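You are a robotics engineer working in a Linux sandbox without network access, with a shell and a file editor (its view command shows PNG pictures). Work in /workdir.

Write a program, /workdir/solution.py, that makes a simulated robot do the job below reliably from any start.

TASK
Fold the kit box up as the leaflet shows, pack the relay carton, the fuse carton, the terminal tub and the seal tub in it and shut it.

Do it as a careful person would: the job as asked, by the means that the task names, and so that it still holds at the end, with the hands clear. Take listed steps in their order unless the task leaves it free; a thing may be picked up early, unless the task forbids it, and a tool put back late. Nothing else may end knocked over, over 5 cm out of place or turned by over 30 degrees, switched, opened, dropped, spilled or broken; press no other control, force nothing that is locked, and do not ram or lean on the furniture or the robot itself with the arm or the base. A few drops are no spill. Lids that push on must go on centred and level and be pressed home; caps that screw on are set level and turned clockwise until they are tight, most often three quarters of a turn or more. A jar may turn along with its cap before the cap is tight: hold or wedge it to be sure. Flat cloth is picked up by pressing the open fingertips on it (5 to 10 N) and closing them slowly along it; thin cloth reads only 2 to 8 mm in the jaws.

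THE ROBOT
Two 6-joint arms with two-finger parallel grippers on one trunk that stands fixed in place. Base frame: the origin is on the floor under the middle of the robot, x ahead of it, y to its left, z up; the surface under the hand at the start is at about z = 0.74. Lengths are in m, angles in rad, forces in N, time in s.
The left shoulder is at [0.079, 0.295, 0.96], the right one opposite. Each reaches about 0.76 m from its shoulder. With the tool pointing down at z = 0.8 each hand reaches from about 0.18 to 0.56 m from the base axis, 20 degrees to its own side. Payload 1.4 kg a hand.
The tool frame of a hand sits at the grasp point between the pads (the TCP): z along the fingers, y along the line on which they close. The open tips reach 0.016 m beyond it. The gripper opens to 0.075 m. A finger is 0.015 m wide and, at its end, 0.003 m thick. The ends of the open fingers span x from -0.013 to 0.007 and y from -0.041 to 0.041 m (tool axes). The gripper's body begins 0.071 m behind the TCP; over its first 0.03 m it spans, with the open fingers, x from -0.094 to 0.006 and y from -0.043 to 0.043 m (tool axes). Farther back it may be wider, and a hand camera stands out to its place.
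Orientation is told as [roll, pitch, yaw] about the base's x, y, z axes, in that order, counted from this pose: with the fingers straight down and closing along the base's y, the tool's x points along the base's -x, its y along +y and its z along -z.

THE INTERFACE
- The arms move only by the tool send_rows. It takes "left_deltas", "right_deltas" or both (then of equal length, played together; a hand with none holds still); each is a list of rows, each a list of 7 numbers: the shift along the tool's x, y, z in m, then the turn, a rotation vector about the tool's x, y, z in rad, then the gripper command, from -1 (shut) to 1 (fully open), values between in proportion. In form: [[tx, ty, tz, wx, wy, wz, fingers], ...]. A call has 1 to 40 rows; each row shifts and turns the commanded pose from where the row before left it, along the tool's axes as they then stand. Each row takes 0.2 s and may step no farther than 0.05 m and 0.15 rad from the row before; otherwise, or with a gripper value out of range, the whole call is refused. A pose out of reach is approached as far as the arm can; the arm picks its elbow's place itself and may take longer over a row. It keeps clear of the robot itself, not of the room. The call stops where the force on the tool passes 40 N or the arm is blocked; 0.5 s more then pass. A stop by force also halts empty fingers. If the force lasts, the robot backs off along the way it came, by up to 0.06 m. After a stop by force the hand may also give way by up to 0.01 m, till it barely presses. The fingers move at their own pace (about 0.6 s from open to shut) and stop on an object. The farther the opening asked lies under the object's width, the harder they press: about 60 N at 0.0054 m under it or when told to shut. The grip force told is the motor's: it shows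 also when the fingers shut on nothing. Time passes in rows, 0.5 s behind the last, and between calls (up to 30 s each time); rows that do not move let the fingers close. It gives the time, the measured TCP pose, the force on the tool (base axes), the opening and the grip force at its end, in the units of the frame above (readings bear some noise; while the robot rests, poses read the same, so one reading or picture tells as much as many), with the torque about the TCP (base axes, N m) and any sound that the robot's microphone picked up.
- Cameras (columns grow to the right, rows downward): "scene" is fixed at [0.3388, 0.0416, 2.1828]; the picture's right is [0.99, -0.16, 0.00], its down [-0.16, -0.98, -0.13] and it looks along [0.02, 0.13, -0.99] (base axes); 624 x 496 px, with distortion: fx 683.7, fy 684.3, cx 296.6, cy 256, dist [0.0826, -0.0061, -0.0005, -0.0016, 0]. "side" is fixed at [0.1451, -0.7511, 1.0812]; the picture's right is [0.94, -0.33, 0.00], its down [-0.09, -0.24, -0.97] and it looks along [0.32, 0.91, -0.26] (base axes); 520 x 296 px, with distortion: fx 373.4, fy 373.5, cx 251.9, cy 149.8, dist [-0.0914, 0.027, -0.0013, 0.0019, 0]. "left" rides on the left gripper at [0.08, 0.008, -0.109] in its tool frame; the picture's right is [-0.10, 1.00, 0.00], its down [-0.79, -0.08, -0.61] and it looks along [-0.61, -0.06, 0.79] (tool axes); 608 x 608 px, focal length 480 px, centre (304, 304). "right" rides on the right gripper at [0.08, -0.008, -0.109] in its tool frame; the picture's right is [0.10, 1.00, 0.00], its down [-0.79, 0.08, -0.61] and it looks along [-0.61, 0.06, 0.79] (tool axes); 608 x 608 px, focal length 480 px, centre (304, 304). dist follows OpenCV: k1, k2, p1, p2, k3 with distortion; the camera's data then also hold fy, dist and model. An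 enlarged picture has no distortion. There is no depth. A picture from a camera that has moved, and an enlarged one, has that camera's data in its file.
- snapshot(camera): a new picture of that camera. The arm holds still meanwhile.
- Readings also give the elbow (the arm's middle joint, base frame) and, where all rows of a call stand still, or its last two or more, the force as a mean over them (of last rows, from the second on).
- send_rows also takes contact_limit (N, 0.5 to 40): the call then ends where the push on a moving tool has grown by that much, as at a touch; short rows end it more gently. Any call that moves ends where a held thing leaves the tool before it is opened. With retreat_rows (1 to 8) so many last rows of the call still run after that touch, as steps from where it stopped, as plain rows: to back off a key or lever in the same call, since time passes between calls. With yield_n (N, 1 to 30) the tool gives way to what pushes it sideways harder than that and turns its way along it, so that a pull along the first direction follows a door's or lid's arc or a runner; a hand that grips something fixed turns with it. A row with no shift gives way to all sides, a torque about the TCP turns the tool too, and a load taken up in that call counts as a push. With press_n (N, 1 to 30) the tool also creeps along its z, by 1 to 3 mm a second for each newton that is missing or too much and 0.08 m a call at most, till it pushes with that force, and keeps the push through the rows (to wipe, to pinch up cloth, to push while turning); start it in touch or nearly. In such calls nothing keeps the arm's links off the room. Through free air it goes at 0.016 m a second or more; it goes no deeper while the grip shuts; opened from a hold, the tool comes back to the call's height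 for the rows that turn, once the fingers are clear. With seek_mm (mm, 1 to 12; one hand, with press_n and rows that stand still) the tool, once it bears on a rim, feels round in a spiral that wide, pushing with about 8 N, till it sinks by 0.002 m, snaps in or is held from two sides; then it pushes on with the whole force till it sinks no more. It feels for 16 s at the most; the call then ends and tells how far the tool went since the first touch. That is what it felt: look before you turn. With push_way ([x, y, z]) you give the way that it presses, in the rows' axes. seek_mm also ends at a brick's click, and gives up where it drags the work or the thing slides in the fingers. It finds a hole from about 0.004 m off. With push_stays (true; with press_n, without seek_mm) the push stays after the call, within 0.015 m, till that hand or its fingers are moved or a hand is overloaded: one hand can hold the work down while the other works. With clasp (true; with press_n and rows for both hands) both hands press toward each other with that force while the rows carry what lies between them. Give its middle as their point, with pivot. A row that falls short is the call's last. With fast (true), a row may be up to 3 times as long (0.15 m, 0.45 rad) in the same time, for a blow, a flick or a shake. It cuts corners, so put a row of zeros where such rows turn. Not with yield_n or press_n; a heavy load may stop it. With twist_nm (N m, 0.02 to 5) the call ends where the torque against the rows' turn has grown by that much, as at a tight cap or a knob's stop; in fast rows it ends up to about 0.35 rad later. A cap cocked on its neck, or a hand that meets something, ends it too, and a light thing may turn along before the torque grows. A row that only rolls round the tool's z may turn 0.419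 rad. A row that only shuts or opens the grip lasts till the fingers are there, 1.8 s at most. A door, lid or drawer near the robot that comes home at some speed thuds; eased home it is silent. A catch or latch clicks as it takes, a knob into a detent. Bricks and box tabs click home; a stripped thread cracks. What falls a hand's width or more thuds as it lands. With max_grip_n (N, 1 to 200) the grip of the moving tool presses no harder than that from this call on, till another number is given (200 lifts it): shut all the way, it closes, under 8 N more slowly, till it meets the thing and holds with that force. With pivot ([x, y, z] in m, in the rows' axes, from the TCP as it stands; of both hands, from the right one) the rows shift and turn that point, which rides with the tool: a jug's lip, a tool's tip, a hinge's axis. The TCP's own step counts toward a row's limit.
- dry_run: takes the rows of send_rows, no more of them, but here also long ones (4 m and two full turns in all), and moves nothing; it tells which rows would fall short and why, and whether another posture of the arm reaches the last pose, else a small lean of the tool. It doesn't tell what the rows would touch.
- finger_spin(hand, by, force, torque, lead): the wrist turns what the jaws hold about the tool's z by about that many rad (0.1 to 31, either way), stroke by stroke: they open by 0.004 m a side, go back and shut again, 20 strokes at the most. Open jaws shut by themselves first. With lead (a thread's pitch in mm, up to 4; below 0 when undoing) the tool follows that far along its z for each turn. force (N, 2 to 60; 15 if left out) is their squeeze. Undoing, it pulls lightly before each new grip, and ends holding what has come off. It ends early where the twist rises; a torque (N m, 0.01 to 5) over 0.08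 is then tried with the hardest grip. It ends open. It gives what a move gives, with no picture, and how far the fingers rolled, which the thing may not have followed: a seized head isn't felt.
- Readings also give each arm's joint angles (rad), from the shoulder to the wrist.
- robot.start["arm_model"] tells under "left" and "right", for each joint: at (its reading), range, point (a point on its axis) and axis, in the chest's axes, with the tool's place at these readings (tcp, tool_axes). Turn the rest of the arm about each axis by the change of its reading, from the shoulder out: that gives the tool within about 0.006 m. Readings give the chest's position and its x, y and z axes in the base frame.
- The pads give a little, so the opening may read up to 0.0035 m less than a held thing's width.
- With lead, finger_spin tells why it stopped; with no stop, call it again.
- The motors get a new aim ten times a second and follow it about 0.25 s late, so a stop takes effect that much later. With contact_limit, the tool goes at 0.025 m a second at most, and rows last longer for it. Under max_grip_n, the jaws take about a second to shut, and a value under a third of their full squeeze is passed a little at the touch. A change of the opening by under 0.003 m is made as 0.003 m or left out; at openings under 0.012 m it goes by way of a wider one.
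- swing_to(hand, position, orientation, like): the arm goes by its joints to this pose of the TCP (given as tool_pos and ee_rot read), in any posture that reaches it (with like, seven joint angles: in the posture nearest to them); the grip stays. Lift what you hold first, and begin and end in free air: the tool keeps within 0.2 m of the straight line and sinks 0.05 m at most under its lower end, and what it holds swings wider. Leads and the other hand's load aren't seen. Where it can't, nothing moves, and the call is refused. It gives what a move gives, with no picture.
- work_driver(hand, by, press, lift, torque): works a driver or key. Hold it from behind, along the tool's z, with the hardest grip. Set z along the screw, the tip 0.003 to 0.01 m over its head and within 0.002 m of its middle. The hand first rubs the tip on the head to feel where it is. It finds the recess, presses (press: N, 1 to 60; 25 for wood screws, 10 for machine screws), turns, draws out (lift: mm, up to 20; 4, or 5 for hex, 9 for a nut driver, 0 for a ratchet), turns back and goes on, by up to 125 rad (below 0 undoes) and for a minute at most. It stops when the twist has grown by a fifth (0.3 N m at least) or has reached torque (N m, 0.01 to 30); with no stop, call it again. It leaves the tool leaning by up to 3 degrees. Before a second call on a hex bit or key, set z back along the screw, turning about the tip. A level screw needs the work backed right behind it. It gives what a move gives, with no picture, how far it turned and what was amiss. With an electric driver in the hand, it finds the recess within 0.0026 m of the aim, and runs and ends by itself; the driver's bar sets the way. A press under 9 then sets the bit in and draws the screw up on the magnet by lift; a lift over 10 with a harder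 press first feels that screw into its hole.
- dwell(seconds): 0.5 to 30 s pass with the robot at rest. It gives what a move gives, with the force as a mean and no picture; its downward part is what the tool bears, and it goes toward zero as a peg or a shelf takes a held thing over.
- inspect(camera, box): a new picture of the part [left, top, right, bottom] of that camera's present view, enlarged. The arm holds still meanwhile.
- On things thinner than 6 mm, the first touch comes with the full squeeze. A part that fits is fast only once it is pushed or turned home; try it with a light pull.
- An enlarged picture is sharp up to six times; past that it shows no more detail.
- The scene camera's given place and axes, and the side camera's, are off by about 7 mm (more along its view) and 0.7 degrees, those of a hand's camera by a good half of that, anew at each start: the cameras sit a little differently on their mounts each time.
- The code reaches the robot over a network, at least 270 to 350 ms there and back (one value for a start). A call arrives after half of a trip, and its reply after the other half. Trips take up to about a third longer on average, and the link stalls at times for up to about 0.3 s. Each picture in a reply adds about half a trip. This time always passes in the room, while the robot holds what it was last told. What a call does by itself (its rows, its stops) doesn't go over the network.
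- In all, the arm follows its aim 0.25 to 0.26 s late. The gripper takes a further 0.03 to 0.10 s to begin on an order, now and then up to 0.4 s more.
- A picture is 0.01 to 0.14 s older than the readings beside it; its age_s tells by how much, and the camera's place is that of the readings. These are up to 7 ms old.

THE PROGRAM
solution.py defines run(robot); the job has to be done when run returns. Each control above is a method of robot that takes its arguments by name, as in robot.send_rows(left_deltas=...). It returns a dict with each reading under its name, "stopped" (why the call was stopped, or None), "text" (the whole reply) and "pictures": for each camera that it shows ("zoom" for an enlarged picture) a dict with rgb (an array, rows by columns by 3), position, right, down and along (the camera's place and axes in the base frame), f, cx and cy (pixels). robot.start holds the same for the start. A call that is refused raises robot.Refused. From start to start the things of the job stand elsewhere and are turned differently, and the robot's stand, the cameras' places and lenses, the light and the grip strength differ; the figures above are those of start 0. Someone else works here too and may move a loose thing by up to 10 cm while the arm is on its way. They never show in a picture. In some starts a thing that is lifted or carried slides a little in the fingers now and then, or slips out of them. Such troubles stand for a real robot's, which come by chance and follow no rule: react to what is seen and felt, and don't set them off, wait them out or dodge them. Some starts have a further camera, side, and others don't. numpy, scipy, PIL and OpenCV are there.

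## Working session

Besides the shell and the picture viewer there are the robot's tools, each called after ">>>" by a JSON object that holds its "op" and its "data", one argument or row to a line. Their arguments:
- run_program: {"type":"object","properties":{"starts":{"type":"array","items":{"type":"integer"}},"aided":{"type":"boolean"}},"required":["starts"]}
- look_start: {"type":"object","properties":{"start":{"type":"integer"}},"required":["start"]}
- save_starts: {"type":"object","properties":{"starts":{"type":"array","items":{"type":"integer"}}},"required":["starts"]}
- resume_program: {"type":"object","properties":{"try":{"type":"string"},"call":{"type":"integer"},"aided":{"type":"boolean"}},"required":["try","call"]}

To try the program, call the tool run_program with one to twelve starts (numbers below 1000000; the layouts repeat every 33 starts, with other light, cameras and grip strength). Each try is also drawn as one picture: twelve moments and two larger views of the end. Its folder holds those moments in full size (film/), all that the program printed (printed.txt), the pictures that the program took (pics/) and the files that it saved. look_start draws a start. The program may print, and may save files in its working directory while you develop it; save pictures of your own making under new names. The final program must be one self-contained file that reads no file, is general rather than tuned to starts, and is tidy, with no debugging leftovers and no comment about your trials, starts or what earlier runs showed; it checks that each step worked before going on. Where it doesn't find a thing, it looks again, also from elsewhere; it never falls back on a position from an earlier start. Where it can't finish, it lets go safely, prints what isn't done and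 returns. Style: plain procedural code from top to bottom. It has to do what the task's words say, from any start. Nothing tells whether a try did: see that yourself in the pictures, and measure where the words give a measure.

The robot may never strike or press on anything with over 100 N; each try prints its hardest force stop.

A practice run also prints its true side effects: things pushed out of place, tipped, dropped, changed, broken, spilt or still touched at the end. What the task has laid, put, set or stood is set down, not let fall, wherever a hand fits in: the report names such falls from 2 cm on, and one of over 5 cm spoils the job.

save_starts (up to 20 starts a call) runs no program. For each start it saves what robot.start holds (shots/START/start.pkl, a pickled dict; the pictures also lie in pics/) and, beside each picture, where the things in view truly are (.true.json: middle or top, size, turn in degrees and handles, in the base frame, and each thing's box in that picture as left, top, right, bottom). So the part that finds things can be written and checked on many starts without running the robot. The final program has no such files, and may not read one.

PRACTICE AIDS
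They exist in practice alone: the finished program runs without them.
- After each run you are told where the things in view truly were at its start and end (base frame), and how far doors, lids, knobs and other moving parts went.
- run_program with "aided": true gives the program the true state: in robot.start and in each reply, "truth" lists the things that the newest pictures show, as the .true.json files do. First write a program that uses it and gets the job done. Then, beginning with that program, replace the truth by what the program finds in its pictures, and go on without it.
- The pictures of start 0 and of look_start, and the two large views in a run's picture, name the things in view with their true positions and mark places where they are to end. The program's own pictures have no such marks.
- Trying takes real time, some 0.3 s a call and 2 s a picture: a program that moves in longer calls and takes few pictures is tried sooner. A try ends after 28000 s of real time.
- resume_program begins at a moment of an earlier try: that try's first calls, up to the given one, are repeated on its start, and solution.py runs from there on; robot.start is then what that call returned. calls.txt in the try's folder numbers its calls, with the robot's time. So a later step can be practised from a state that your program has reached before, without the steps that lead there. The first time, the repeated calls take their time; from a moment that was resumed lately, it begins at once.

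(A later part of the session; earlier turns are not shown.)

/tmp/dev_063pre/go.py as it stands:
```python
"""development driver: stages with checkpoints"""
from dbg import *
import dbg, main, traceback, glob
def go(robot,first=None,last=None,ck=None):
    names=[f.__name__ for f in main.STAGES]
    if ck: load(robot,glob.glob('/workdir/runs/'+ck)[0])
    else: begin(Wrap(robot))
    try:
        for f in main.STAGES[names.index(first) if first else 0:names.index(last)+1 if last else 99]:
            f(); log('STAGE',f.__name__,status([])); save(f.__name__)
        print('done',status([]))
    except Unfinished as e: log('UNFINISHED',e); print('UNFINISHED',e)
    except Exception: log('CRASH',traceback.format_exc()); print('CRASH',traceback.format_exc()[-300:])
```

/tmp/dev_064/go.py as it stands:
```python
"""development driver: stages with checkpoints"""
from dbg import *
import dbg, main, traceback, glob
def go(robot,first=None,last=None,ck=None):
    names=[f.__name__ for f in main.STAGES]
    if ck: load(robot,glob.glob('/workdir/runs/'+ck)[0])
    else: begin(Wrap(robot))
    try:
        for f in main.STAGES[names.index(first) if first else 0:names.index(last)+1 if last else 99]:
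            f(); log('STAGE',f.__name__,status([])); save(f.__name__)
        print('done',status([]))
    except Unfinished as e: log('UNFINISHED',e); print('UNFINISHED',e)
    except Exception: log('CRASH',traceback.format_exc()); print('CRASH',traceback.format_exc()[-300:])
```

```bash
cd /workdir; cat dev/moves.py; cat dev/go.py; cat tools/build.py; cat tools/seg.sh; cat tools/sum.sh
```

```text
import core
from core import *
from steps import *
from items import *

# ---------------------------------------------------------------- bringing the box where the arms can work on it

VIEWS = [  # place of the fingertips (mm) and stance from which a hand's camera looks at the blank
    ((60, 30, 130), (-60, -30, 15)), ((60, 40, 90), (-100, 0, 25)), ((60, 10, 110), (-10, -90, 10)),
    ((100, 20, 50), (-80, 0, 35)), ((40, 60, 60), (-50, -60, 15))]
PLACES = {  # for each part of the job, places for the box (x, y, yaw), from the one that the arms reach best
    'sides': [(0.437, -0.025, -92), (0.435, -0.04, -94), (0.4, -0.07, -98), (0.385, -0.12, -101), (0.33, -0.2, -110)],
    'front': [(0.437, -0.025, -92), (0.435, -0.04, -94), (0.435, -0.11, -95), (0.43, -0.17, -99)],
    'lid': [(0.385, 0, -92), (0.37, -0.06, -95), (0.34, -0.12, -95), (0.32, -0.18, -95)],
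    'wings': [(0.385, 0, -92), (0.37, -0.04, -95), (0.33, -0.06, -90), (0.3, -0.1, -90)],
}
BLANK = RIM_POINT[::5]
TAKEN_UP = {  # points that the box and the hands reach on the leaflet's side
    'sides': np.vstack([BLANK, [-0.17, 0.18, 0.085]]), 'front': BLANK, 'lid': BLANK,
    'wings': np.array([(x, 0.135, 0.05) for x in np.linspace(-0.34, 0.1, 20)])}
MIDDLE = frame(p=(0, 0.055, 0))
GRIPS = [  # two points of the blank's edge (mm) with their outward bearings, and the force that squeezes them
    (((129.3, 45), 0), ((-129.3, 45), 180), 7), (((129.3, 50), 0), ((-129.3, -25), 180), 7),
    (((129.3, -25), 0), ((-129.3, 50), 180), 7), (((0, 267.3), 90), ((0, -156.2), -90), 5),
    (((50, 267.3), 90), ((-48, -159.2), -90), 5), (((-50, 267.3), 90), ((48, -159.2), -90), 5)]
TURNING_SPOTS = [(0.41, -0.03), (0.41, -0.12), (0.45, -0.06)]
Hold = collections.namedtuple('Hold', 'point outward along tilt')


def calibrate(hand, count):
    """Look at the flat blank from several sides, to learn where the hand and its camera truly are."""
    middle = box_place() @ MIDDLE
    upright = place_of(min(middle[0, 3] - 0.055, 0.43), np.clip(middle[1, 3], -0.2, 0.2), -90)
    seen = 0
    for k, (place, stance) in enumerate(VIEWS * 2):
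        M = upright @ inv(box_place()) @ step(hand, place, stance).pose
        while joint_room(hand, M) < 0.25 and np.linalg.norm((M[:3, 3] - SHOULDER[hand])[:2]) > 0.33:
            M = shifted(M, 0.01 * unit((SHOULDER[hand] - M[:3, 3]) * [1, 1, 0]))
        while stand_gaps(hand_points(M, 75)).min() < 0.05:
            M = shifted(M, [-0.01, 0, 0])
        if joint_room(hand, M) < 0.1 or room_gap(hand_points(M, 75)) < 0.03:
            continue
        travel(hand, Step(M, 75), speed=0.22)
        if not S.calibrated[hand]:
            absorb_fingertips(hand, take(hand))
        if look(hand):
            seen, S.calibrated[hand] = seen + 1, S.calibrated[hand] or seen > 0
        elif k % 2:
            withdraw(hand)
            locate()
        if seen == count:
            return withdraw(hand)
    raise Unfinished("the %s hand's camera could not make out the blank" % hand)


def locate(*doubtful, earlier=None):
    """Find the box from above and read these folds afresh; if need be, search the bench for it, also as folded earlier."""
    box_may_have_moved(0.006, 0.04)
    if look('scene', *doubtful):
        return
    withdraw(*HANDS)
    x, P = S.x.copy(), S.P.copy()
    for turn in (30, 60, 180):
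        for folds in [x[FOLDS]] if earlier is None else [x[FOLDS], earlier]:
            S.x, S.P = x.copy(), P.copy()
            S.x[FOLDS] = folds
            search_box(turn)
            if look('scene', *doubtful):
                return
    raise Unfinished('the box could not be made out')


def outline_gap(B):
    """How far the flat blank would be from the leaflet's stand at this place."""
    return stand_gaps(apply(B, BLANK)).min()


def best_place(part):
    """The place for a part of the job that the arms reach best, on the bench and clear of the leaflet."""
    for A, B in zip(PLACES[part], PLACES[part][1:]):
        for x, y, yaw in np.linspace(A, B, 8):
            x = max(x, S.edge + (0.07 if part == 'wings' else 0.075))
            if part in ('sides', 'front') and x > 0.42 and 0.142 < x - S.edge < 0.178:
                x = S.edge + (0.142 if S.edge > 0.278 else 0.178)
            place = place_of(x, y, yaw)
            if stand_gaps(apply(place, TAKEN_UP[part])).min() > 0.018:
                return place
    return place


def is_at(place, far=0.012, angle=4):
    return all(np.less(apart(box_place(), place), (far, angle * DEG)))


def way_through(*corners):
    """Places of the flat blank as its middle goes through these corners (x, y, yaw), giving way to the leaflet's stand."""
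    way, least = [box_place()], min(0.015, outline_gap(box_place()))
    for A, B in zip(corners, corners[1:]):
        count = int(max(np.linalg.norm(np.subtract(A, B)[:2]) / 0.015, abs(A[2] - B[2]) / 6)) + 1
        for corner in np.linspace(A, B, count + 1)[1:]:
            M = place_of(*corner) @ inv(MIDDLE)
            while outline_gap(M) < least:
                M = shifted(M, S.stand[:3, :3] @ [-0.002, -0.003, 0])
            way.append(M)
    return way


def on_edge(hold, out=0, z=0, force=(0, 0, 0)):
    """The outer finger's pad at a point of the blank's edge."""
    outward, aside = (np.array([cos(b), sin(b), 0]) for b in (hold.outward, hold.along))
    lean = 11 * outward + hold.tilt * aside
    stance = hold.along, np.arctan2(lean[1], lean[0]) / DEG, np.linalg.norm(lean)
    return step('right', np.r_[hold.point, z + 6 * sin(hold.tilt)] + out * outward, stance, 36, hold.outward, force)


def longest_hold(hand, point, outward, way):
    """For how many places of a way a hand can keep its pad on this point of the edge, and how it holds it then."""
    along = min((outward - 90, outward + 90), key=lambda b: cos(b + yaw_of(way[0])))
    best = 0, None
    for hold in (Hold(point, outward, along, tilt) for tilt in (0, 14, 28)):
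        held, count = inv(box_place()) @ on_edge(hold).pose, 0
        for B in way:
            if joint_room(hand, shifted(B @ held, 0.03 * UP)) < 0.15 or room_gap(hand_points(B @ held, 36)) < 0.02:
                break
            count += 1
        if count > best[0] and apply(way[0], np.r_[point, 0] * MM)[0] > S.edge + 0.02:
            best = count, hold
    return best


def best_grip(way):
    """The holds with which the two hands get farthest along a way: how many places, the holds and the squeeze."""
    best = 1, None, 0
    for one, other, squeeze in GRIPS:
        for edges in ((one, other), (other, one)):
            count, holds = len(way), {}
            for hand, edge in zip(HANDS, edges):
                if count > best[0]:
                    count, holds[hand] = longest_hold(hand, *edge, way[:count])
            if count > best[0]:
                best = count, holds, squeeze
    return best


def carries_needed(way):
    count = best_grip(way)[0]
    return np.inf if count == 1 else 1 if count == len(way) else 1 + carries_needed(way[count - 1:])


def way_to(place):
    """The way to a place that takes the fewest carries: straight there, or with the blank turned about where there is room."""
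    A, B = ((*(M @ MIDDLE)[:2, 3], yaw_of(M)) for M in (box_place(), place))
    turn = wrap((B[2] - A[2]) * DEG) / DEG
    options = []
    for yaw in A[2] + np.array([turn, turn - 360 * np.sign(turn)][:1 + (abs(turn) > 120)]):
        for corners in [[]] + [[(x, y, A[2]), (x, y, yaw)] for x, y in TURNING_SPOTS if x > S.edge + 0.08]:
            way = way_through(A, *corners, (*B[:2], yaw))
            options.append((carries_needed(way) + len(way) / 25, way))
            if options[0][0] < 3:
                return way
    cost, way = min(options, key=lambda option: option[0])
    if np.isinf(cost):
        raise Unfinished('the blank could not be brought within reach')
    return way


def carry_blank(way):
    """Squeeze the flat blank between a finger of each hand and carry it along a way as far as they can."""
    count, holds, squeeze = best_grip(way)
    core.trace('carry %d of %d %s' % (count, len(way), list(map(tuple, holds.values()))))  #dev

    def both(*steps):
        paths = {}
        for hand in HANDS:
            inward = unit(np.r_[np.subtract(holds[OTHER[hand]].point, holds[hand].point), 0])
            paths[hand] = [on_edge(holds[hand], out, z, push * inward - down * UP) for out, z, push, down in steps]
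        return paths
    for hand in HANDS:
        travel(hand, *both((10, 55, 0, 0), (10, 30, 0, 0))[hand])
        look_before(hand)
    follow(both((9, 8, 0, 0), (7, 0, 0, 4)), 0.05)
    follow(both((0, 0, squeeze, 3)), 0.02, rest=2)
    follow(both((0, 0, squeeze, 0), (0, 10, squeeze, 0)), 0.03)
    paths = {hand: [] for hand in HANDS}
    for B in way[1:count]:
        put_estimate(B)
        for hand, path in both((0, 10, squeeze, 0)).items():
            paths[hand] += path
    follow(paths, 0.05, 0.25)
    settle(HANDS, 0.004, 2)
    follow(both((0, 1, squeeze, 0), (0, 1, 0, 0), (10, 2, 0, 0)), 0.04)
    follow(both((12, 45, 0, 0)))
    box_may_have_moved(0.01, 0.06)


def lay_out():
    """Bring the flat blank to its place for folding, with the other things out of the way."""
    for _ in range(12):
        places = [best_place(part) for part in PLACES]
        there = is_at(places[0])
        way = [box_place()] if there else way_to(places[0])
        make_room(way + places)
        locate()
        if not is_at(way[0]):
            continue
        if there:
            return
        try:
            carry_blank(way)
        except Lost:
            release(*HANDS)
        withdraw(*HANDS)
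        locate()
    raise Unfinished('the blank could not be brought within reach')


def move_by_wall(place):
    """Pinch a side wall and draw the box to a place."""
    hand = 'right' if min(S.x[1], place[1, 3]) < -0.03 else 'left'
    take_wall(hand)
    follow({hand: [on_wall(hand, 30, 0)]}, 0.05)
    shift_box(hand, place)
    follow({hand: [on_wall(hand, 23, 0)]}, 0.05)
    set_grip(hand, 30)
    follow({hand: [on_wall(hand, 85, 30)]})
"""development driver: stages with checkpoints"""
from dbg import *
import dbg, main, traceback, glob, subprocess
def find_ck(robot):
    t=robot.start['clock']
    out=subprocess.run('grep -H CHECKPOINT /workdir/runs/0[6-9]*/log.txt /workdir/runs/[1-9]*/log.txt',shell=True,capture_output=True,text=True).stdout
    best=None
    for l in out.splitlines():
        w=l.split(); 
        if abs(float(w[w.index('clock')+1])-t)<4:
            p=os.path.dirname(l.split(':')[0])+'/ck_%s.pkl'%w[2]; st=pickle.load(open(p,'rb'))[1]
            if 'left_tool_pos' not in robot.start or np.allclose(st['now']['left_tool_pos'],robot.start['left_tool_pos'],atol=1e-3): best=p,w[2]
    return best
def go(robot,last=None,first=None,ck=None):
    names=[f.__name__ for _,f in main.STAGES]; k=0
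    if ck: load(robot,glob.glob('/workdir/runs/'+ck)[0]); k=names.index(first)
    elif robot.start['clock']>1:
        p,name=find_ck(robot); load(robot,p); k=names.index(first or name)+(first is None); log('FROM',p)
    else: begin(Wrap(robot))
    try:
        for _,f in main.STAGES[k:names.index(last)+1 if last else 99]:
            main.carry_out(f); log('STAGE',f.__name__,status([])); save(f.__name__)
        print('done',status([]))
    except Unfinished as e: log('UNFINISHED',e); print('UNFINISHED',e); release(*HANDS); withdraw(*HANDS)
    except Exception: log('CRASH',traceback.format_exc()); print('CRASH',traceback.format_exc()[-300:])
# build.py out: the single file from the parts in dev/
import re,sys
parts=[]
for k,n in enumerate(['core','steps','items','moves','main']):
    L=[l for l in open('/workdir/dev/%s.py'%n).read().split('\n') if not l.endswith('#dev') and not (k and re.match(r'(import core|from \w+ import \*)',l))]
    parts.append('\n'.join(L).replace('core.tip','tip').strip('\n'))
s='\n\n\n'.join(parts)+'\n'
assert 'core.' not in s, [l for l in s.split('\n') if 'core.' in l]
open(sys.argv[1],'w').write(s); compile(s,'s','exec'); print(len(s.split('\n')),'lines')
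#!/bin/bash
# seg.sh run 'from' 'to' width dropfolds grepv
for d in $(ls -d /workdir/runs/$1 2>/dev/null || ls -d /workdir/runs/$1*); do echo $d; awk "/$2/{f=1} f; /$3/{f=0}" $d/log.txt | grep -Ev "${6:-zzzz}" | sed -E "s/  */ /g; s/\[ /[/g; s/ \]/]/g; s/\.( |\])/\1/g; s/([0-9])\.[0-9]([] ])/\1\2/g; s/\b(${5:-zzz})=[-0-9~\/?]+ ?//g" | cut -c1-${4:-200}; done
#!/bin/bash
# sum.sh runprefix : retries, stops and failed looks
for d in /workdir/runs/$1*; do echo "== ${d##*_} $(grep -E "BEGIN|LOST|UNFIN|carry [0-9]" $d/log.txt | sed -E 's/ +\|.*//; s/ \[\(.*//; s/BEGIN //; s/raising the /R/; s/turning the /T/; s/ wall//; s/ ears in//; s/\[[0-9]+\] //; s/ of /\//; s/rolling the front/roll/; s/moving the box/mv/; s/folding the wings and the flap/W/; s/shutting the lid/shut/; s/carry /c/' | tr '\n' ' ')"; grep STOPPED $d/log.txt | grep -v "left the tool" | cut -c1-100; grep "look.*False" $d/log.txt | cut -c1-110; grep -c "out of reach" $d/log.txt | grep -v '^0' | sed 's/^/short:/'; done
```

```bash
cd /workdir; cat dev/dbg.py; tools/seg.sh 076_start57 'BEGIN turning the left' 'zzzzz' 260 'front|top|inner|back|lid|rwing|lwing|flap|rside|rfe|rbe' | head -70
```

```text
"""development wrapper: logging, overlays, checkpoints"""
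import pickle,os,time,json,sys
import core
from core import *
np.set_printoptions(precision=1,suppress=True,linewidth=190)
TRUE={'rside':'right side','lside':'left side','rfe':'right front ear','lfe':'left front ear','rbe':'right back ear','lbe':'left back ear','front':'front wall','top':'wall top','inner':'inner wall','back':'back wall','lid':'lid','rwing':'right lid wing','lwing':'left lid wing','flap':'lid flap'}
D=types.SimpleNamespace(strict=False,n=0,truth={},seen={},f=None,t0=time.time())
def log(*a):
    if D.f is None: D.f=open('log.txt','a')
    print('[%d]'%D.n,*a,file=D.f); D.f.flush()
class Wrap:
    def __init__(s,r): s.r=r; s.start=r.start; s.Refused=r.Refused; s.see(r.start)
    def see(s,r):
        D.seen={t['name']:t for t in r.get('truth',[])} or D.seen; D.truth.update(D.seen)
    def __getattr__(s,k):
        def f(**kw):
            D.n+=1
            r=getattr(s.r,k)(**kw); s.see(r)
            if r.get('stopped'): log('STOPPED',r['stopped'])
            ex=[l for l in r['text'].split('\n') if not l.startswith(('clock','stops so far','stopped in row','left_','right_','chest','left joints','right joints'))]
            if ex and k not in('inspect','snapshot','dry_run'): log('TEXT',str(ex)[:220])
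            if k=='send_rows' and 'out of reach' in r['text'] and D.strict: raise SystemExit('short')
            return r
        return f
def tang(): return {n:D.seen['kit box '+m]['now'] for n,m in TRUE.items() if 'kit box '+m in D.seen}
def tbox():
    b=D.truth.get('kit box'); return (b['centre'],b['yaw'],b['tilt']) if b else None
def inbox(h): return inv(at(0,0,0,np.eye(3)))@tip(h)
def show(tag='',hands=HANDS):
    log(tag,*['%s %s F%s'%(h[0],inbox(h)[:3,3]*1000,np.array(S.now[h+'_wrist_force'])) for h in hands],' '.join('%s=%.0f'%kv for kv in tang().items() if abs(kv[1])>=1),tbox())
def overlay(camera,p,x=None,k=1,edges=True):
    x=S.x if x is None else x
    im=p['rgb'][:,:,::-1].copy(); C=camera_pose(camera,p,x); F=panel_frames(box_pose(x),x[FOLDS])
    if k!=1: im=cv2.resize(im,None,fx=k,fy=k,interpolation=cv2.INTER_CUBIC)
    for i,o in enumerate(OUTLINES):
        P=apply(F[i],np.c_[o,np.zeros(len(o))])
        if ((P-C[:3,3])@C[:3,2]).min()>0.01: cv2.polylines(im,[np.round(((project(p,C,P)+0.5)*k-0.5)*16).astype(np.int32)],True,(0,255,255),1,cv2.LINE_AA,4)
    if edges:
        for u in card_edges(camera,p,C)[0]: im[int((u[1]+.5)*k),int((u[0]+.5)*k)]=(255,0,255)
    for h in HANDS:
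        for s in(-1,1):
            u=project(p,C,apply(tip(h),[0.0055,s*(S.now[h+'_gripper_width']/2+.001),0])); cv2.circle(im,tuple(int(v) for v in np.clip((u+.5)*k,-999,9999)),2,(0,0,255),-1)
    return im
def state(): return {k:v for k,v in vars(S).items() if k!='robot'}
core.checkpoint=lambda n:save(n)
_absorb=core.absorb; _look=core.look; _take=core.take; _close=core.take_close
def keep(f):
    def g(*a): D.pic=f(*a); D.before=pickle.dumps({k:v for k,v in state().items() if k not in('scene','now','spots')}); return D.pic
    return g
core.take=take=keep(_take); core.take_close=take_close=keep(_close)
def look_(camera,*a):
    os.makedirs('ov',exist_ok=True); t0={h:inbox(h)[:3,3] for h in HANDS}; t=time.process_time(); S.last_fit=(0,0,0)
    ok=_look(camera,*a); ta=tang(); p=D.pic; t=time.process_time()-t
    st=pickle.loads(D.before); st['now']={k:v for k,v in S.now.items() if k!='pictures'}
    pickle.dump((camera,p,a,{},st,dict(D.seen)),open('ov/%03d.pkl'%D.n,'wb'))
    log('look',camera,ok,'fit %.2f n%d r%.0f'%S.last_fit,'c%.0f'%contradiction(S.x,*evidence(camera,p)),*[(inbox(h)[:3,3]-t0[h])*1000 for h in HANDS if h==camera],'box',S.x[:2]*1000,'%.1f'%(S.x[5]/DEG),tboxs()," ".join('%s=%.0f/%s'%(n,fold(n),'%.0f'%ta[n] if n in ta else '?') for n in NAMES[1:] if abs(fold(n))>1.5 or abs(ta.get(n,0))>1.5))
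    cv2.imwrite('ov/%03d.jpg'%D.n,overlay(camera,p)); return ok
core.look=look=look_
_note=core.note
def note_(r):
    _note(r)
    if 'left_tool_pos' in r:
        with open('lag.pkl','ab') as f: pickle.dump((D.n,dict(S.aim),dict(S.q),{k:v for k,v in r.items() if k.startswith(('left_','right_','clock'))}),f)
core.note=note=note_
def save(name):
    pickle.dump((D.n,state(),D.truth),open('ck_%s.pkl'%name,'wb')); log('CHECKPOINT',name,'call',D.n,'clock',S.now['clock'],'real %.0f'%(time.time()-D.t0))
def load(robot,path):
    D.n,st,D.truth=pickle.load(open(path,'rb')); S.adrift=set(HANDS); vars(S).update(st); S.robot=Wrap(robot)
    if 'grip' in st and 'width' not in st:
        S.width={h:(g+1)*37.5 for h,g in S.grip.items()}; S.goal={h:Step(M,S.width[h],st.get('push',{}).get(h,np.zeros(3))) for h,M in S.goal.items()}
def use_truth(doubt=1.0):
    for n,a in tang().items(): expect(n,a,doubt)
def lean_of(h):
    z=-inbox(h)[:3,2]; return np.array([np.arctan2(z[0],z[2]),np.arctan2(z[1],z[2])])/DEG
def status(hands=HANDS):
    B=inv(at(0,0,0,np.eye(3)))
    return ' '.join('%s%s e%s F%s w%.0f'%(h[0].upper(),inbox(h)[:3,3]*1000,(inbox(h)[:3,3]-(B@S.goal[h].pose)[:3,3])*1000 if h in S.goal else '',(rz(S.x[5]).T@np.array(S.now[h+'_wrist_force'])).round().astype(int),S.now[h+'_gripper_width']*1000) for h in hands)+' | '+' '.join('%s=%.0f'%kv for kv in tang().items() if abs(kv[1])>=1)+' '+tboxs()
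def tboxs():
    b=tbox(); return '(%.0f %.0f %.0f y%.0f t%.0f)'%(*(np.array(b[0])*1000),b[1],b[2]) if b else ''
_follow=core.follow
def follow_(paths,*a,**kw):
    r=_follow(paths,*a,**kw); log(sys._getframe(1).f_code.co_name,status(paths)); return r
core.follow=follow=follow_
def peek(tag=''):
    p=take_close(apply(box_pose(),[0,0.03,0.03]),0.2); cv2.imwrite('peek%03d.jpg'%D.n,p['rgb'][:,:,::-1]); log('peek',tag,status([]))

core.trace=lambda tag: log(tag,status([]),'t%.0f real %.0f'%(S.now['clock'],time.time()-D.t0))
def stepwise(mod,snap=None):
    """run every step of a follow as its own call, for finer logs"""
    def f(paths,*a,**kw):
        n=max(map(len,paths.values())); name=sys._getframe(1).f_code.co_name
        for k in range(n):
            r=_follow({h:[p[min(k,len(p)-1)]] for h,p in paths.items()},*a,**kw); log(name,k,status(paths))
        if snap: cv2.imwrite('side%03d.jpg'%D.n,take(snap)['rgb'][:,:,::-1])
        return r
    mod.follow=f
def report(name,f):
    t=D.truth.get(name)
    log('ITEM',name,None if f is None else '%s y%.0f %s m%.1f'%(f.centre*1000,f.yaw/DEG,f.size,f.misfit),'true',t and (t['centre'],t['yaw'],t['tilt']))
core.report=report

_settle=core.settle
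def settle_(hands,*a,**kw):
    r=_settle(hands,*a,**kw); log('settle',status(hands)); return r
core.settle=settle=settle_
/workdir/runs/076_start57
[154] BEGIN turning the left ears in | lside=88 lfe=-14 lbe=-14 (446 -24 742 y-92 t0) t349 real 448
[155] hold_floor R[34 0 17] e[0 0 -1] F[0 0 2] w0 | lside=88 lfe=-14 lbe=-14 (446 -24 742 y-92 t0)
[156] look right True fit 0.85 n606 r5 c0 [-0 -1 0] box [440 -25] -92 (446 -24 742 y-92 t0) lside=87/88 lfe=-14/-14 lbe=-13/-14
[157] hold_floor R[36 -3 1] e[2 -3 -1] F[0 2 18] w0 | lside=88 lfe=-14 lbe=-14 (446 -24 741 y-92 t0)
[158] turn_ear L[-111 90 22] e[-0 -2 0] F[0 -1 2] w0 | lside=88 lbe=-14 (446 -24 741 y-92 t0)
[159] look left True fit 0.87 n210 r6 c0 [0 -0 -0] box [440 -25] -92 (446 -24 741 y-92 t0) lside=87/88 lfe=-14/? lbe=-13/-14
[160] turn_ear L[-65 34 15] e[-6 -9 -6] F[1 1 0] w0 | lside=86 lfe=-14 (446 -24 741 y-92 t0)
[161] wait | lside=86 lfe=-14 (446 -24 741 y-92 t0) t375 real 484
[162] turn_ear L[-62 75 62] e[-2 -7 -17] F[4 9 -1] w0 | lside=86 (446 -24 741 y-92 t0)
[163] turn_ear L[-111 -95 19] e[-0 -2 -2] F[-1 1 1] w0 | lside=86 lfe=-14 (446 -24 741 y-92 t0)
[164] look left True fit 0.83 n257 r5 c0 [1 1 0] box [441 -25] -92 (446 -24 741 y-92 t0) lside=87/86 lfe=-14/-14 lbe=82/0
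[165] turn_ear L[-60 -48 22] e[-0 -4 0] F[-3 -7 3] w0 | lside=89 lfe=144 (446 -24 741 y-92 t0)
[166] wait | lside=89 lfe=146 (446 -24 741 y-93 t0) t401 real 526
[167] turn_ear L[-60 -83 77] e[-1 -0 -2] F[0 -1 -2] w0 | lside=86 lfe=87 (446 -24 741 y-93 t0)
[168] lift_hand L[-60 -84 81] e[-1 -1 -3] F[1 0 -3] w0 | lside=86 lfe=87 (446 -24 741 y-93 t0)
[169] travel L[-170 -1 81] e[-0 -1 -3] F[0 4 0] w0 | lside=86 lfe=87 (446 -24 741 y-93 t0)
[170] lift_hand R[31 1 85] e[-3 1 0] F[0 0 -2] w0 | lside=86 lfe=87 (446 -24 742 y-93 t0)
[171] turn_ears R[70 1 98] e[0 1 -1] F[-2 4 0] w75 | lside=86 lfe=87 (446 -24 742 y-93 t0)
[172] look right True fit 0.90 n568 r40 c0 [-0 -0 0] box [442 -24] -92 (446 -24 742 y-93 t0) lside=87/86 lfe=82/87 lbe=3/0
[173] lift_hand L[-170 -3 82] e[-0 -1 -2] F[0 -1 -2] w0 | lside=86 lfe=87 (446 -24 742 y-93 t0)
[174] travel L[-170 -2 82] e[-0 -2 -2] F[0 -3 1] w0 | lside=86 lfe=87 (446 -24 742 y-93 t0)
[175] lift_hand R[70 -1 98] e[0 0 -1] F[-3 3 -1] w75 | lside=86 lfe=87 (446 -24 742 y-93 t0)
[176] travel R[170 -0 83] e[0 -0 -1] F[0 -1 1] w0 | lside=86 lfe=87 (446 -24 742 y-93 t0)
[177] look scene True fit 0.88 n613 r19 c15 box [441 -24] -92 (446 -24 742 y-93 t0) lside=87/86 lfe=82/87 lbe=3/0
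[177] BEGIN turning the left ears in | lside=86 lfe=87 (446 -24 742 y-93 t0) t429 real 564
[178] hold_floor R[33 0 16] e[-0 0 -1] F[0 3 1] w0 | lside=86 lfe=87 (446 -24 742 y-93 t0)
[179] look right True fit 0.84 n563 r5 c0 [-0 -0 -0] box [441 -24] -92 (446 -24 742 y-93 t0) lside=87/86 lfe=82/87 lbe=2/0
[180] hold_floor R[34 -1 1] e[0 -1 -1] F[0 2 20] w0 | lside=86 lfe=87 (446 -24 741 y-93 t0)
[181] turn_ear L[-113 89 21] e[-2 -3 -0] F[0 1 1] w0 | lside=86 lfe=87 (446 -24 741 y-93 t0)
[182] look left True fit 0.88 n217 r6 c0 [0 -0 -0] box [441 -24] -92 (446 -24 741 y-93 t0) lside=87/86 lfe=82/87 lbe=2/0
[183] turn_ear L[-70 25 5] e[-10 -18 -16] F[-2 -3 -2] w0 | lside=77 lfe=87 (446 -24 741 y-93 t0)
[184] wait | lside=77 lfe=87 (446 -24 741 y-93 t0) t456 real 598
[185] turn_ear L[-63 69 47] e[-3 -13 -32] F[3 8 -1] w0 | lside=77 lfe=87 (446 -24 741 y-93 t0)
[186] lift_hand L[-59 77 77] e[-0 -5 -8] F[1 1 -2] w0 | lside=77 lfe=87 (446 -24 741 y-93 t0)
[187] travel L[-170 0 91] e[-0 0 6] F[-1 -10 0] w0 | lside=77 lfe=87 (446 -24 741 y-93 t0)
[188] lift_hand R[31 2 84] e[-2 2 -1] F[-1 0 -3] w0 | lside=77 lfe=87 (446 -24 742 y-93 t0)
[189] turn_ears R[69 0 98] e[-0 0 -1] F[-1 2 0] w75 | lside=77 lfe=87 (446 -24 742 y-93 t0)
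[190] look right True fit 0.91 n576 r40 c0 [-0 -0 0] box [442 -24] -92 (446 -24 742 y-93 t0) lside=79/77 lfe=82/87 lbe=2/0
[191] lift_hand L[-170 -0 83] e[-0 0 -1] F[0 -6 0] w0 | lside=77 lfe=87 (446 -24 742 y-93 t0)
[192] travel L[-170 -0 83] e[-0 -0 -1] F[0 -5 0] w0 | lside=77 lfe=87 (446 -24 742 y-93 t0)
[193] lift_hand R[69 -0 98] e[-1 0 -1] F[-3 3 0] w75 | lside=77 lfe=87 (446 -24 742 y-93 t0)
[194] travel R[170 0 84] e[0 0 -0] F[0 0 1] w0 | lside=77 lfe=87 (446 -24 742 y-93 t0)
[195] look scene True fit 0.89 n614 r19 c15 box [441 -24] -92 (446 -24 742 y-93 t0) lside=79/77 lfe=82/87 lbe=2/0
[195] BEGIN turning the left ears in | lside=77 lfe=87 (446 -24 742 y-93 t0) t480 real 630
[196] hold_floor R[31 -0 16] e[-2 -0 -2] F[0 1 1] w0 | lside=77 lfe=87 (446 -24 742 y-93 t0)
[197] look right True fit 0.87 n576 r5 c0 [-0 -0 0] box [441 -24] -92 (446 -24 742 y-93 t0) lside=79/77 lfe=82/87 
[198] hold_floor R[33 -4 1] e[-0 -4 -1] F[0 -1 19] w0 | lside=77 lfe=87 (446 -24 741 y-93 t0)
[199] turn_ear L[-112 93 20] e[-1 -0 -1] F[1 2 0] w0 | lside=77 lfe=87 (446 -24 741 y-93 t0)
[200] look left True fit 0.90 n207 r6 c0 [-0 -0 -0] box [441 -24] -92 (446 -24 741 y-93 t0) lside=79/77 lfe=82/87 
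[201] turn_ear L[-70 24 5] e[-11 -19 -16] F[-2 -3 -2] w0 | lside=78 lfe=87 (446 -24 741 y-93 t0)
[202] wait | lside=78 lfe=87 (446 -24 741 y-93 t0) t506 real 666
[203] turn_ear L[-61 75 65] e[-1 -7 -14] F[2 3 1] w0 | lside=78 lfe=87 (446 -24 741 y-93 t0)
[204] lift_hand L[-58 83 94] e[1 0 9] F[2 3 1] w0 | lside=78 lfe=87 (446 -24 741 y-93 t0)
[205] travel L[-170 -0 94] e[-0 -0 9] F[-1 -10 0] w0 | lside=78 lfe=87 (446 -24 741 y-93 t0)
[206] lift_hand R[31 1 83] e[-2 1 -1] F[-1 0 -2] w0 | lside=78 lfe=87 (446 -24 742 y-93 t0)
[207] turn_ears R[69 1 97] e[-0 1 -2] F[-1 4 0] w75 | lside=78 lfe=87 (446 -24 742 y-93 t0)
[208] look right True fit 0.90 n573 r40 c0 [-0 -0 0] box [442 -24] -92 (446 -24 742 y-93 t0) lside=79/78 lfe=82/87 lbe=4/0
[209] lift_hand L[-169 -2 84] e[-0 -1 -0] F[0 -5 0] w0 | lside=78 lfe=87 (446 -24 742 y-93 t0)
[210] travel L[-170 -1 84] e[0 -1 -0] F[-1 -4 0] w0 | lside=78 lfe=87 (446 -24 742 y-93 t0)
[211] lift_hand R[69 -0 97] e[-0 0 -2] F[-2 3 0] w75 | lside=78 lfe=87 (446 -24 742 y-93 t0)
[212] travel R[171 -1 83] e[1 -1 -1] F[0 -1 0] w0 | lside=78 lfe=87 (446 -24 742 y-93 t0)
[213] look scene True fit 0.90 n613 r19 c15 box [441 -24] -92 (446 -24 742 y-93 t0) lside=78/78 lfe=83/87 lbe=4/0
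[213] UNFINISHED turning the left ears in did not work
[214] release L[-170 -0 84] e[-0 -0 -0] F[0 -2 1] w0 | lside=78 lfe=87 (446 -24 742 y-93 t0)
[215] release R[170 -0 83] e[-0 -0 -0] F[0 0 1] w0 | lside=78 lfe=87 (446 -24 742 y-93 t0)
[217] release L[-178 -2 115] e[1 -1 -2] F[1 1 -2] w20 | lside=78 lfe=87 (446 -24 742 y-93 t0)
[219] release R[177 2 116] e[-1 2 -0] F[0 1 -3] w20 | lside=78 lfe=87 (446 -24 742 y-93 t0)
[220] travel L[-321 -256 179] e[0 -0 -0] F[2 2 1] w75 | lfe=87 (446 -24 742 y-93 t0)
[221] travel R[293 -225 180] e[-2 2 0] F[0 3 1] w75 | lside=78 lfe=87 (446 -24 742 y-93 t0)
```

```bash
cd /workdir; cat tools/lagshow.py; python tools/lagshow.py 076_start57:158:170:left 076_start57:181:188:left; grep -n "^16[0-2]\|^18[3-6]" runs/076_start57/calls.txt | cut -c1-300; ls runs/076_start57 runs/076_start57/ov | head -80 | tr '\n' ' '
```

```text
# lagshow.py run:from:to:hand ...
import sys,pickle,numpy as np
sys.path.insert(0,'/workdir/dev')
from core import *
np.set_printoptions(precision=3,suppress=True,linewidth=200)
def load(r):
    f=open('/workdir/runs/%s/lag.pkl'%r,'rb'); L=[]
    while 1:
        try: L.append(pickle.load(f))
        except EOFError: return L
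for arg in sys.argv[1:]:
    r,a,b,h=arg.split(':')
    for n,aim,q,rep in load(r):
        if int(a)<=n<=int(b):
            d=apart(aim[h],fk(h,q[h])); print(r[4:],n,'%.0fmm %.2f'%(d[0]*1000,d[1]),'lag',ik(h,aim[h])-q[h],'q',q[h],rep[h+'_wrist_force'])
start57 158 10mm 0.02 lag [-0.003  0.031 -0.024  0.009 -0.007 -0.005] q [-0.34   1.194 -0.778 -0.632  0.152 -0.337] [-0.8, -0.3, 1.6]
start57 160 7mm 0.02 lag [-0.003 -0.016  0.004 -0.005 -0.008 -0.006] q [-0.462  1.039 -0.453 -0.782  0.11  -0.454] [1.4, -1.2, -0.2]
start57 161 7mm 0.02 lag [-0.002 -0.014  0.002 -0.006 -0.007 -0.006] q [-0.463  1.037 -0.451 -0.781  0.11  -0.454] [4.8, -1.7, -0.6]
start57 162 14mm 0.03 lag [ 0.005  0.027 -0.1    0.044  0.01   0.009] q [-0.43   1.281 -1.118 -0.359  0.127 -0.43 ] [9.3, -4.4, -1.4]
start57 163 5mm 0.01 lag [-0.001  0.013 -0.002  0.003 -0.002  0.007] q [-0.581  0.533  0.45  -1.008  0.253  1.793] [1.0, 1.0, 1.4]
start57 165 11mm 0.02 lag [ 0.014  0.017 -0.017 -0.012 -0.01   0.006] q [-0.552  0.94  -0.296 -0.657  0.269  0.291] [-6.9, 3.2, 2.9]
start57 166 10mm 0.02 lag [ 0.012  0.018 -0.017 -0.011 -0.01   0.006] q [-0.55   0.94  -0.296 -0.659  0.27   0.291] [-5.2, 1.5, 1.9]
start57 167 10mm 0.02 lag [-0.003 -0.014 -0.016  0.013 -0.003  0.011] q [-0.675  0.577  0.089 -0.724  0.246  1.309] [-0.5, 0.4, -1.7]
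start57 168 11mm 0.03 lag [-0.002 -0.017 -0.015  0.011 -0.002  0.012] q [-0.675  0.573  0.078 -0.705  0.245  1.307] [-0.2, -0.7, -2.9]
start57 169 7mm 0.02 lag [ 0.005 -0.013 -0.005  0.005  0.01  -0.009] q [-0.247  0.882 -0.411 -0.442  0.225 -0.224] [3.9, -0.4, -0.5]
start57 170 7mm 0.02 lag [ 0.005 -0.012 -0.006  0.006  0.01  -0.009] q [-0.247  0.881 -0.41  -0.442  0.225 -0.224] [4.6, -0.7, -0.1]
start57 181 9mm 0.01 lag [-0.005  0.032 -0.031  0.007 -0.003 -0.006] q [-0.336  1.198 -0.782 -0.623  0.152 -0.335] [1.5, 0.0, 0.7]
start57 183 21mm 0.04 lag [-0.004 -0.012 -0.044  0.015 -0.007  0.002] q [-0.459  1.036 -0.407 -0.801  0.114 -0.459] [-3.3, 2.5, -2.3]
start57 184 16mm 0.03 lag [-0.003 -0.011 -0.032  0.013 -0.008  0.   ] q [-0.459  1.035 -0.419 -0.799  0.115 -0.458] [-2.1, 1.0, -2.1]
start57 185 29mm 0.07 lag [ 0.007  0.027 -0.159  0.07   0.011  0.014] q [-0.43   1.335 -1.166 -0.329  0.13  -0.432] [8.0, -2.9, -1.1]
start57 186 19mm 0.04 lag [ 0.007  0.021 -0.11   0.05   0.009  0.009] q [-0.43   1.303 -1.215 -0.299  0.132 -0.428] [0.7, -1.0, -1.9]
start57 187 2mm 0.03 lag [ 0.004  0.024 -0.032  0.035  0.014  0.006] q [-0.246  0.845 -0.384 -0.46   0.22  -0.223] [-9.6, 1.7, -0.3]
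start57 188 1mm 0.02 lag [ 0.005  0.019 -0.03   0.023  0.015  0.008] q [-0.246  0.85  -0.386 -0.448  0.22  -0.225] [-9.6, 1.7, -0.7]
160:160 363.9 s send_rows
161:161 374.7 s dwell
162:162 377.6 s send_rows
183:183 444.7 s send_rows
184:184 455.6 s dwell
185:185 458.5 s send_rows
186:186 460.1 s send_rows
runs/076_start57: calls.txt ck_look_round.pkl ck_make_ready.pkl film.png lag.pkl log.txt ov printed.txt solution.py  runs/076_start57/ov: 005.jpg 005.pkl 008.jpg 008.pkl 011.jpg 011.pkl 013.jpg 013.pkl 015.jpg 015.pkl 019.jpg 019.pkl 022.jpg 022.pkl 024.jpg 024.pkl 026.jpg 026.pkl 028.jpg 028.pkl 082.jpg 082.pkl 084.jpg 084.pkl 086.jpg 097.jpg 097.pkl 102.jpg 102.pkl 104.jpg 104.pkl 106.jpg 106.pkl 108.jpg 108.pkl 111.jpg 111.pkl 113.jpg 113.pkl 115.jpg 115.pkl 122.jpg 122.pkl 125.jpg 128.jpg 137.jpg 137.pkl 139.jpg 139.pkl 142.jpg 142.pkl 145.jpg 154.jpg 154.pkl 156.jpg 156.pkl 159.jpg 159.pkl 164.jpg 172.jpg 177.jpg 177.pkl 179.jpg 179.pkl 182.jpg 190.jpg 195.jpg 195.pkl 
```

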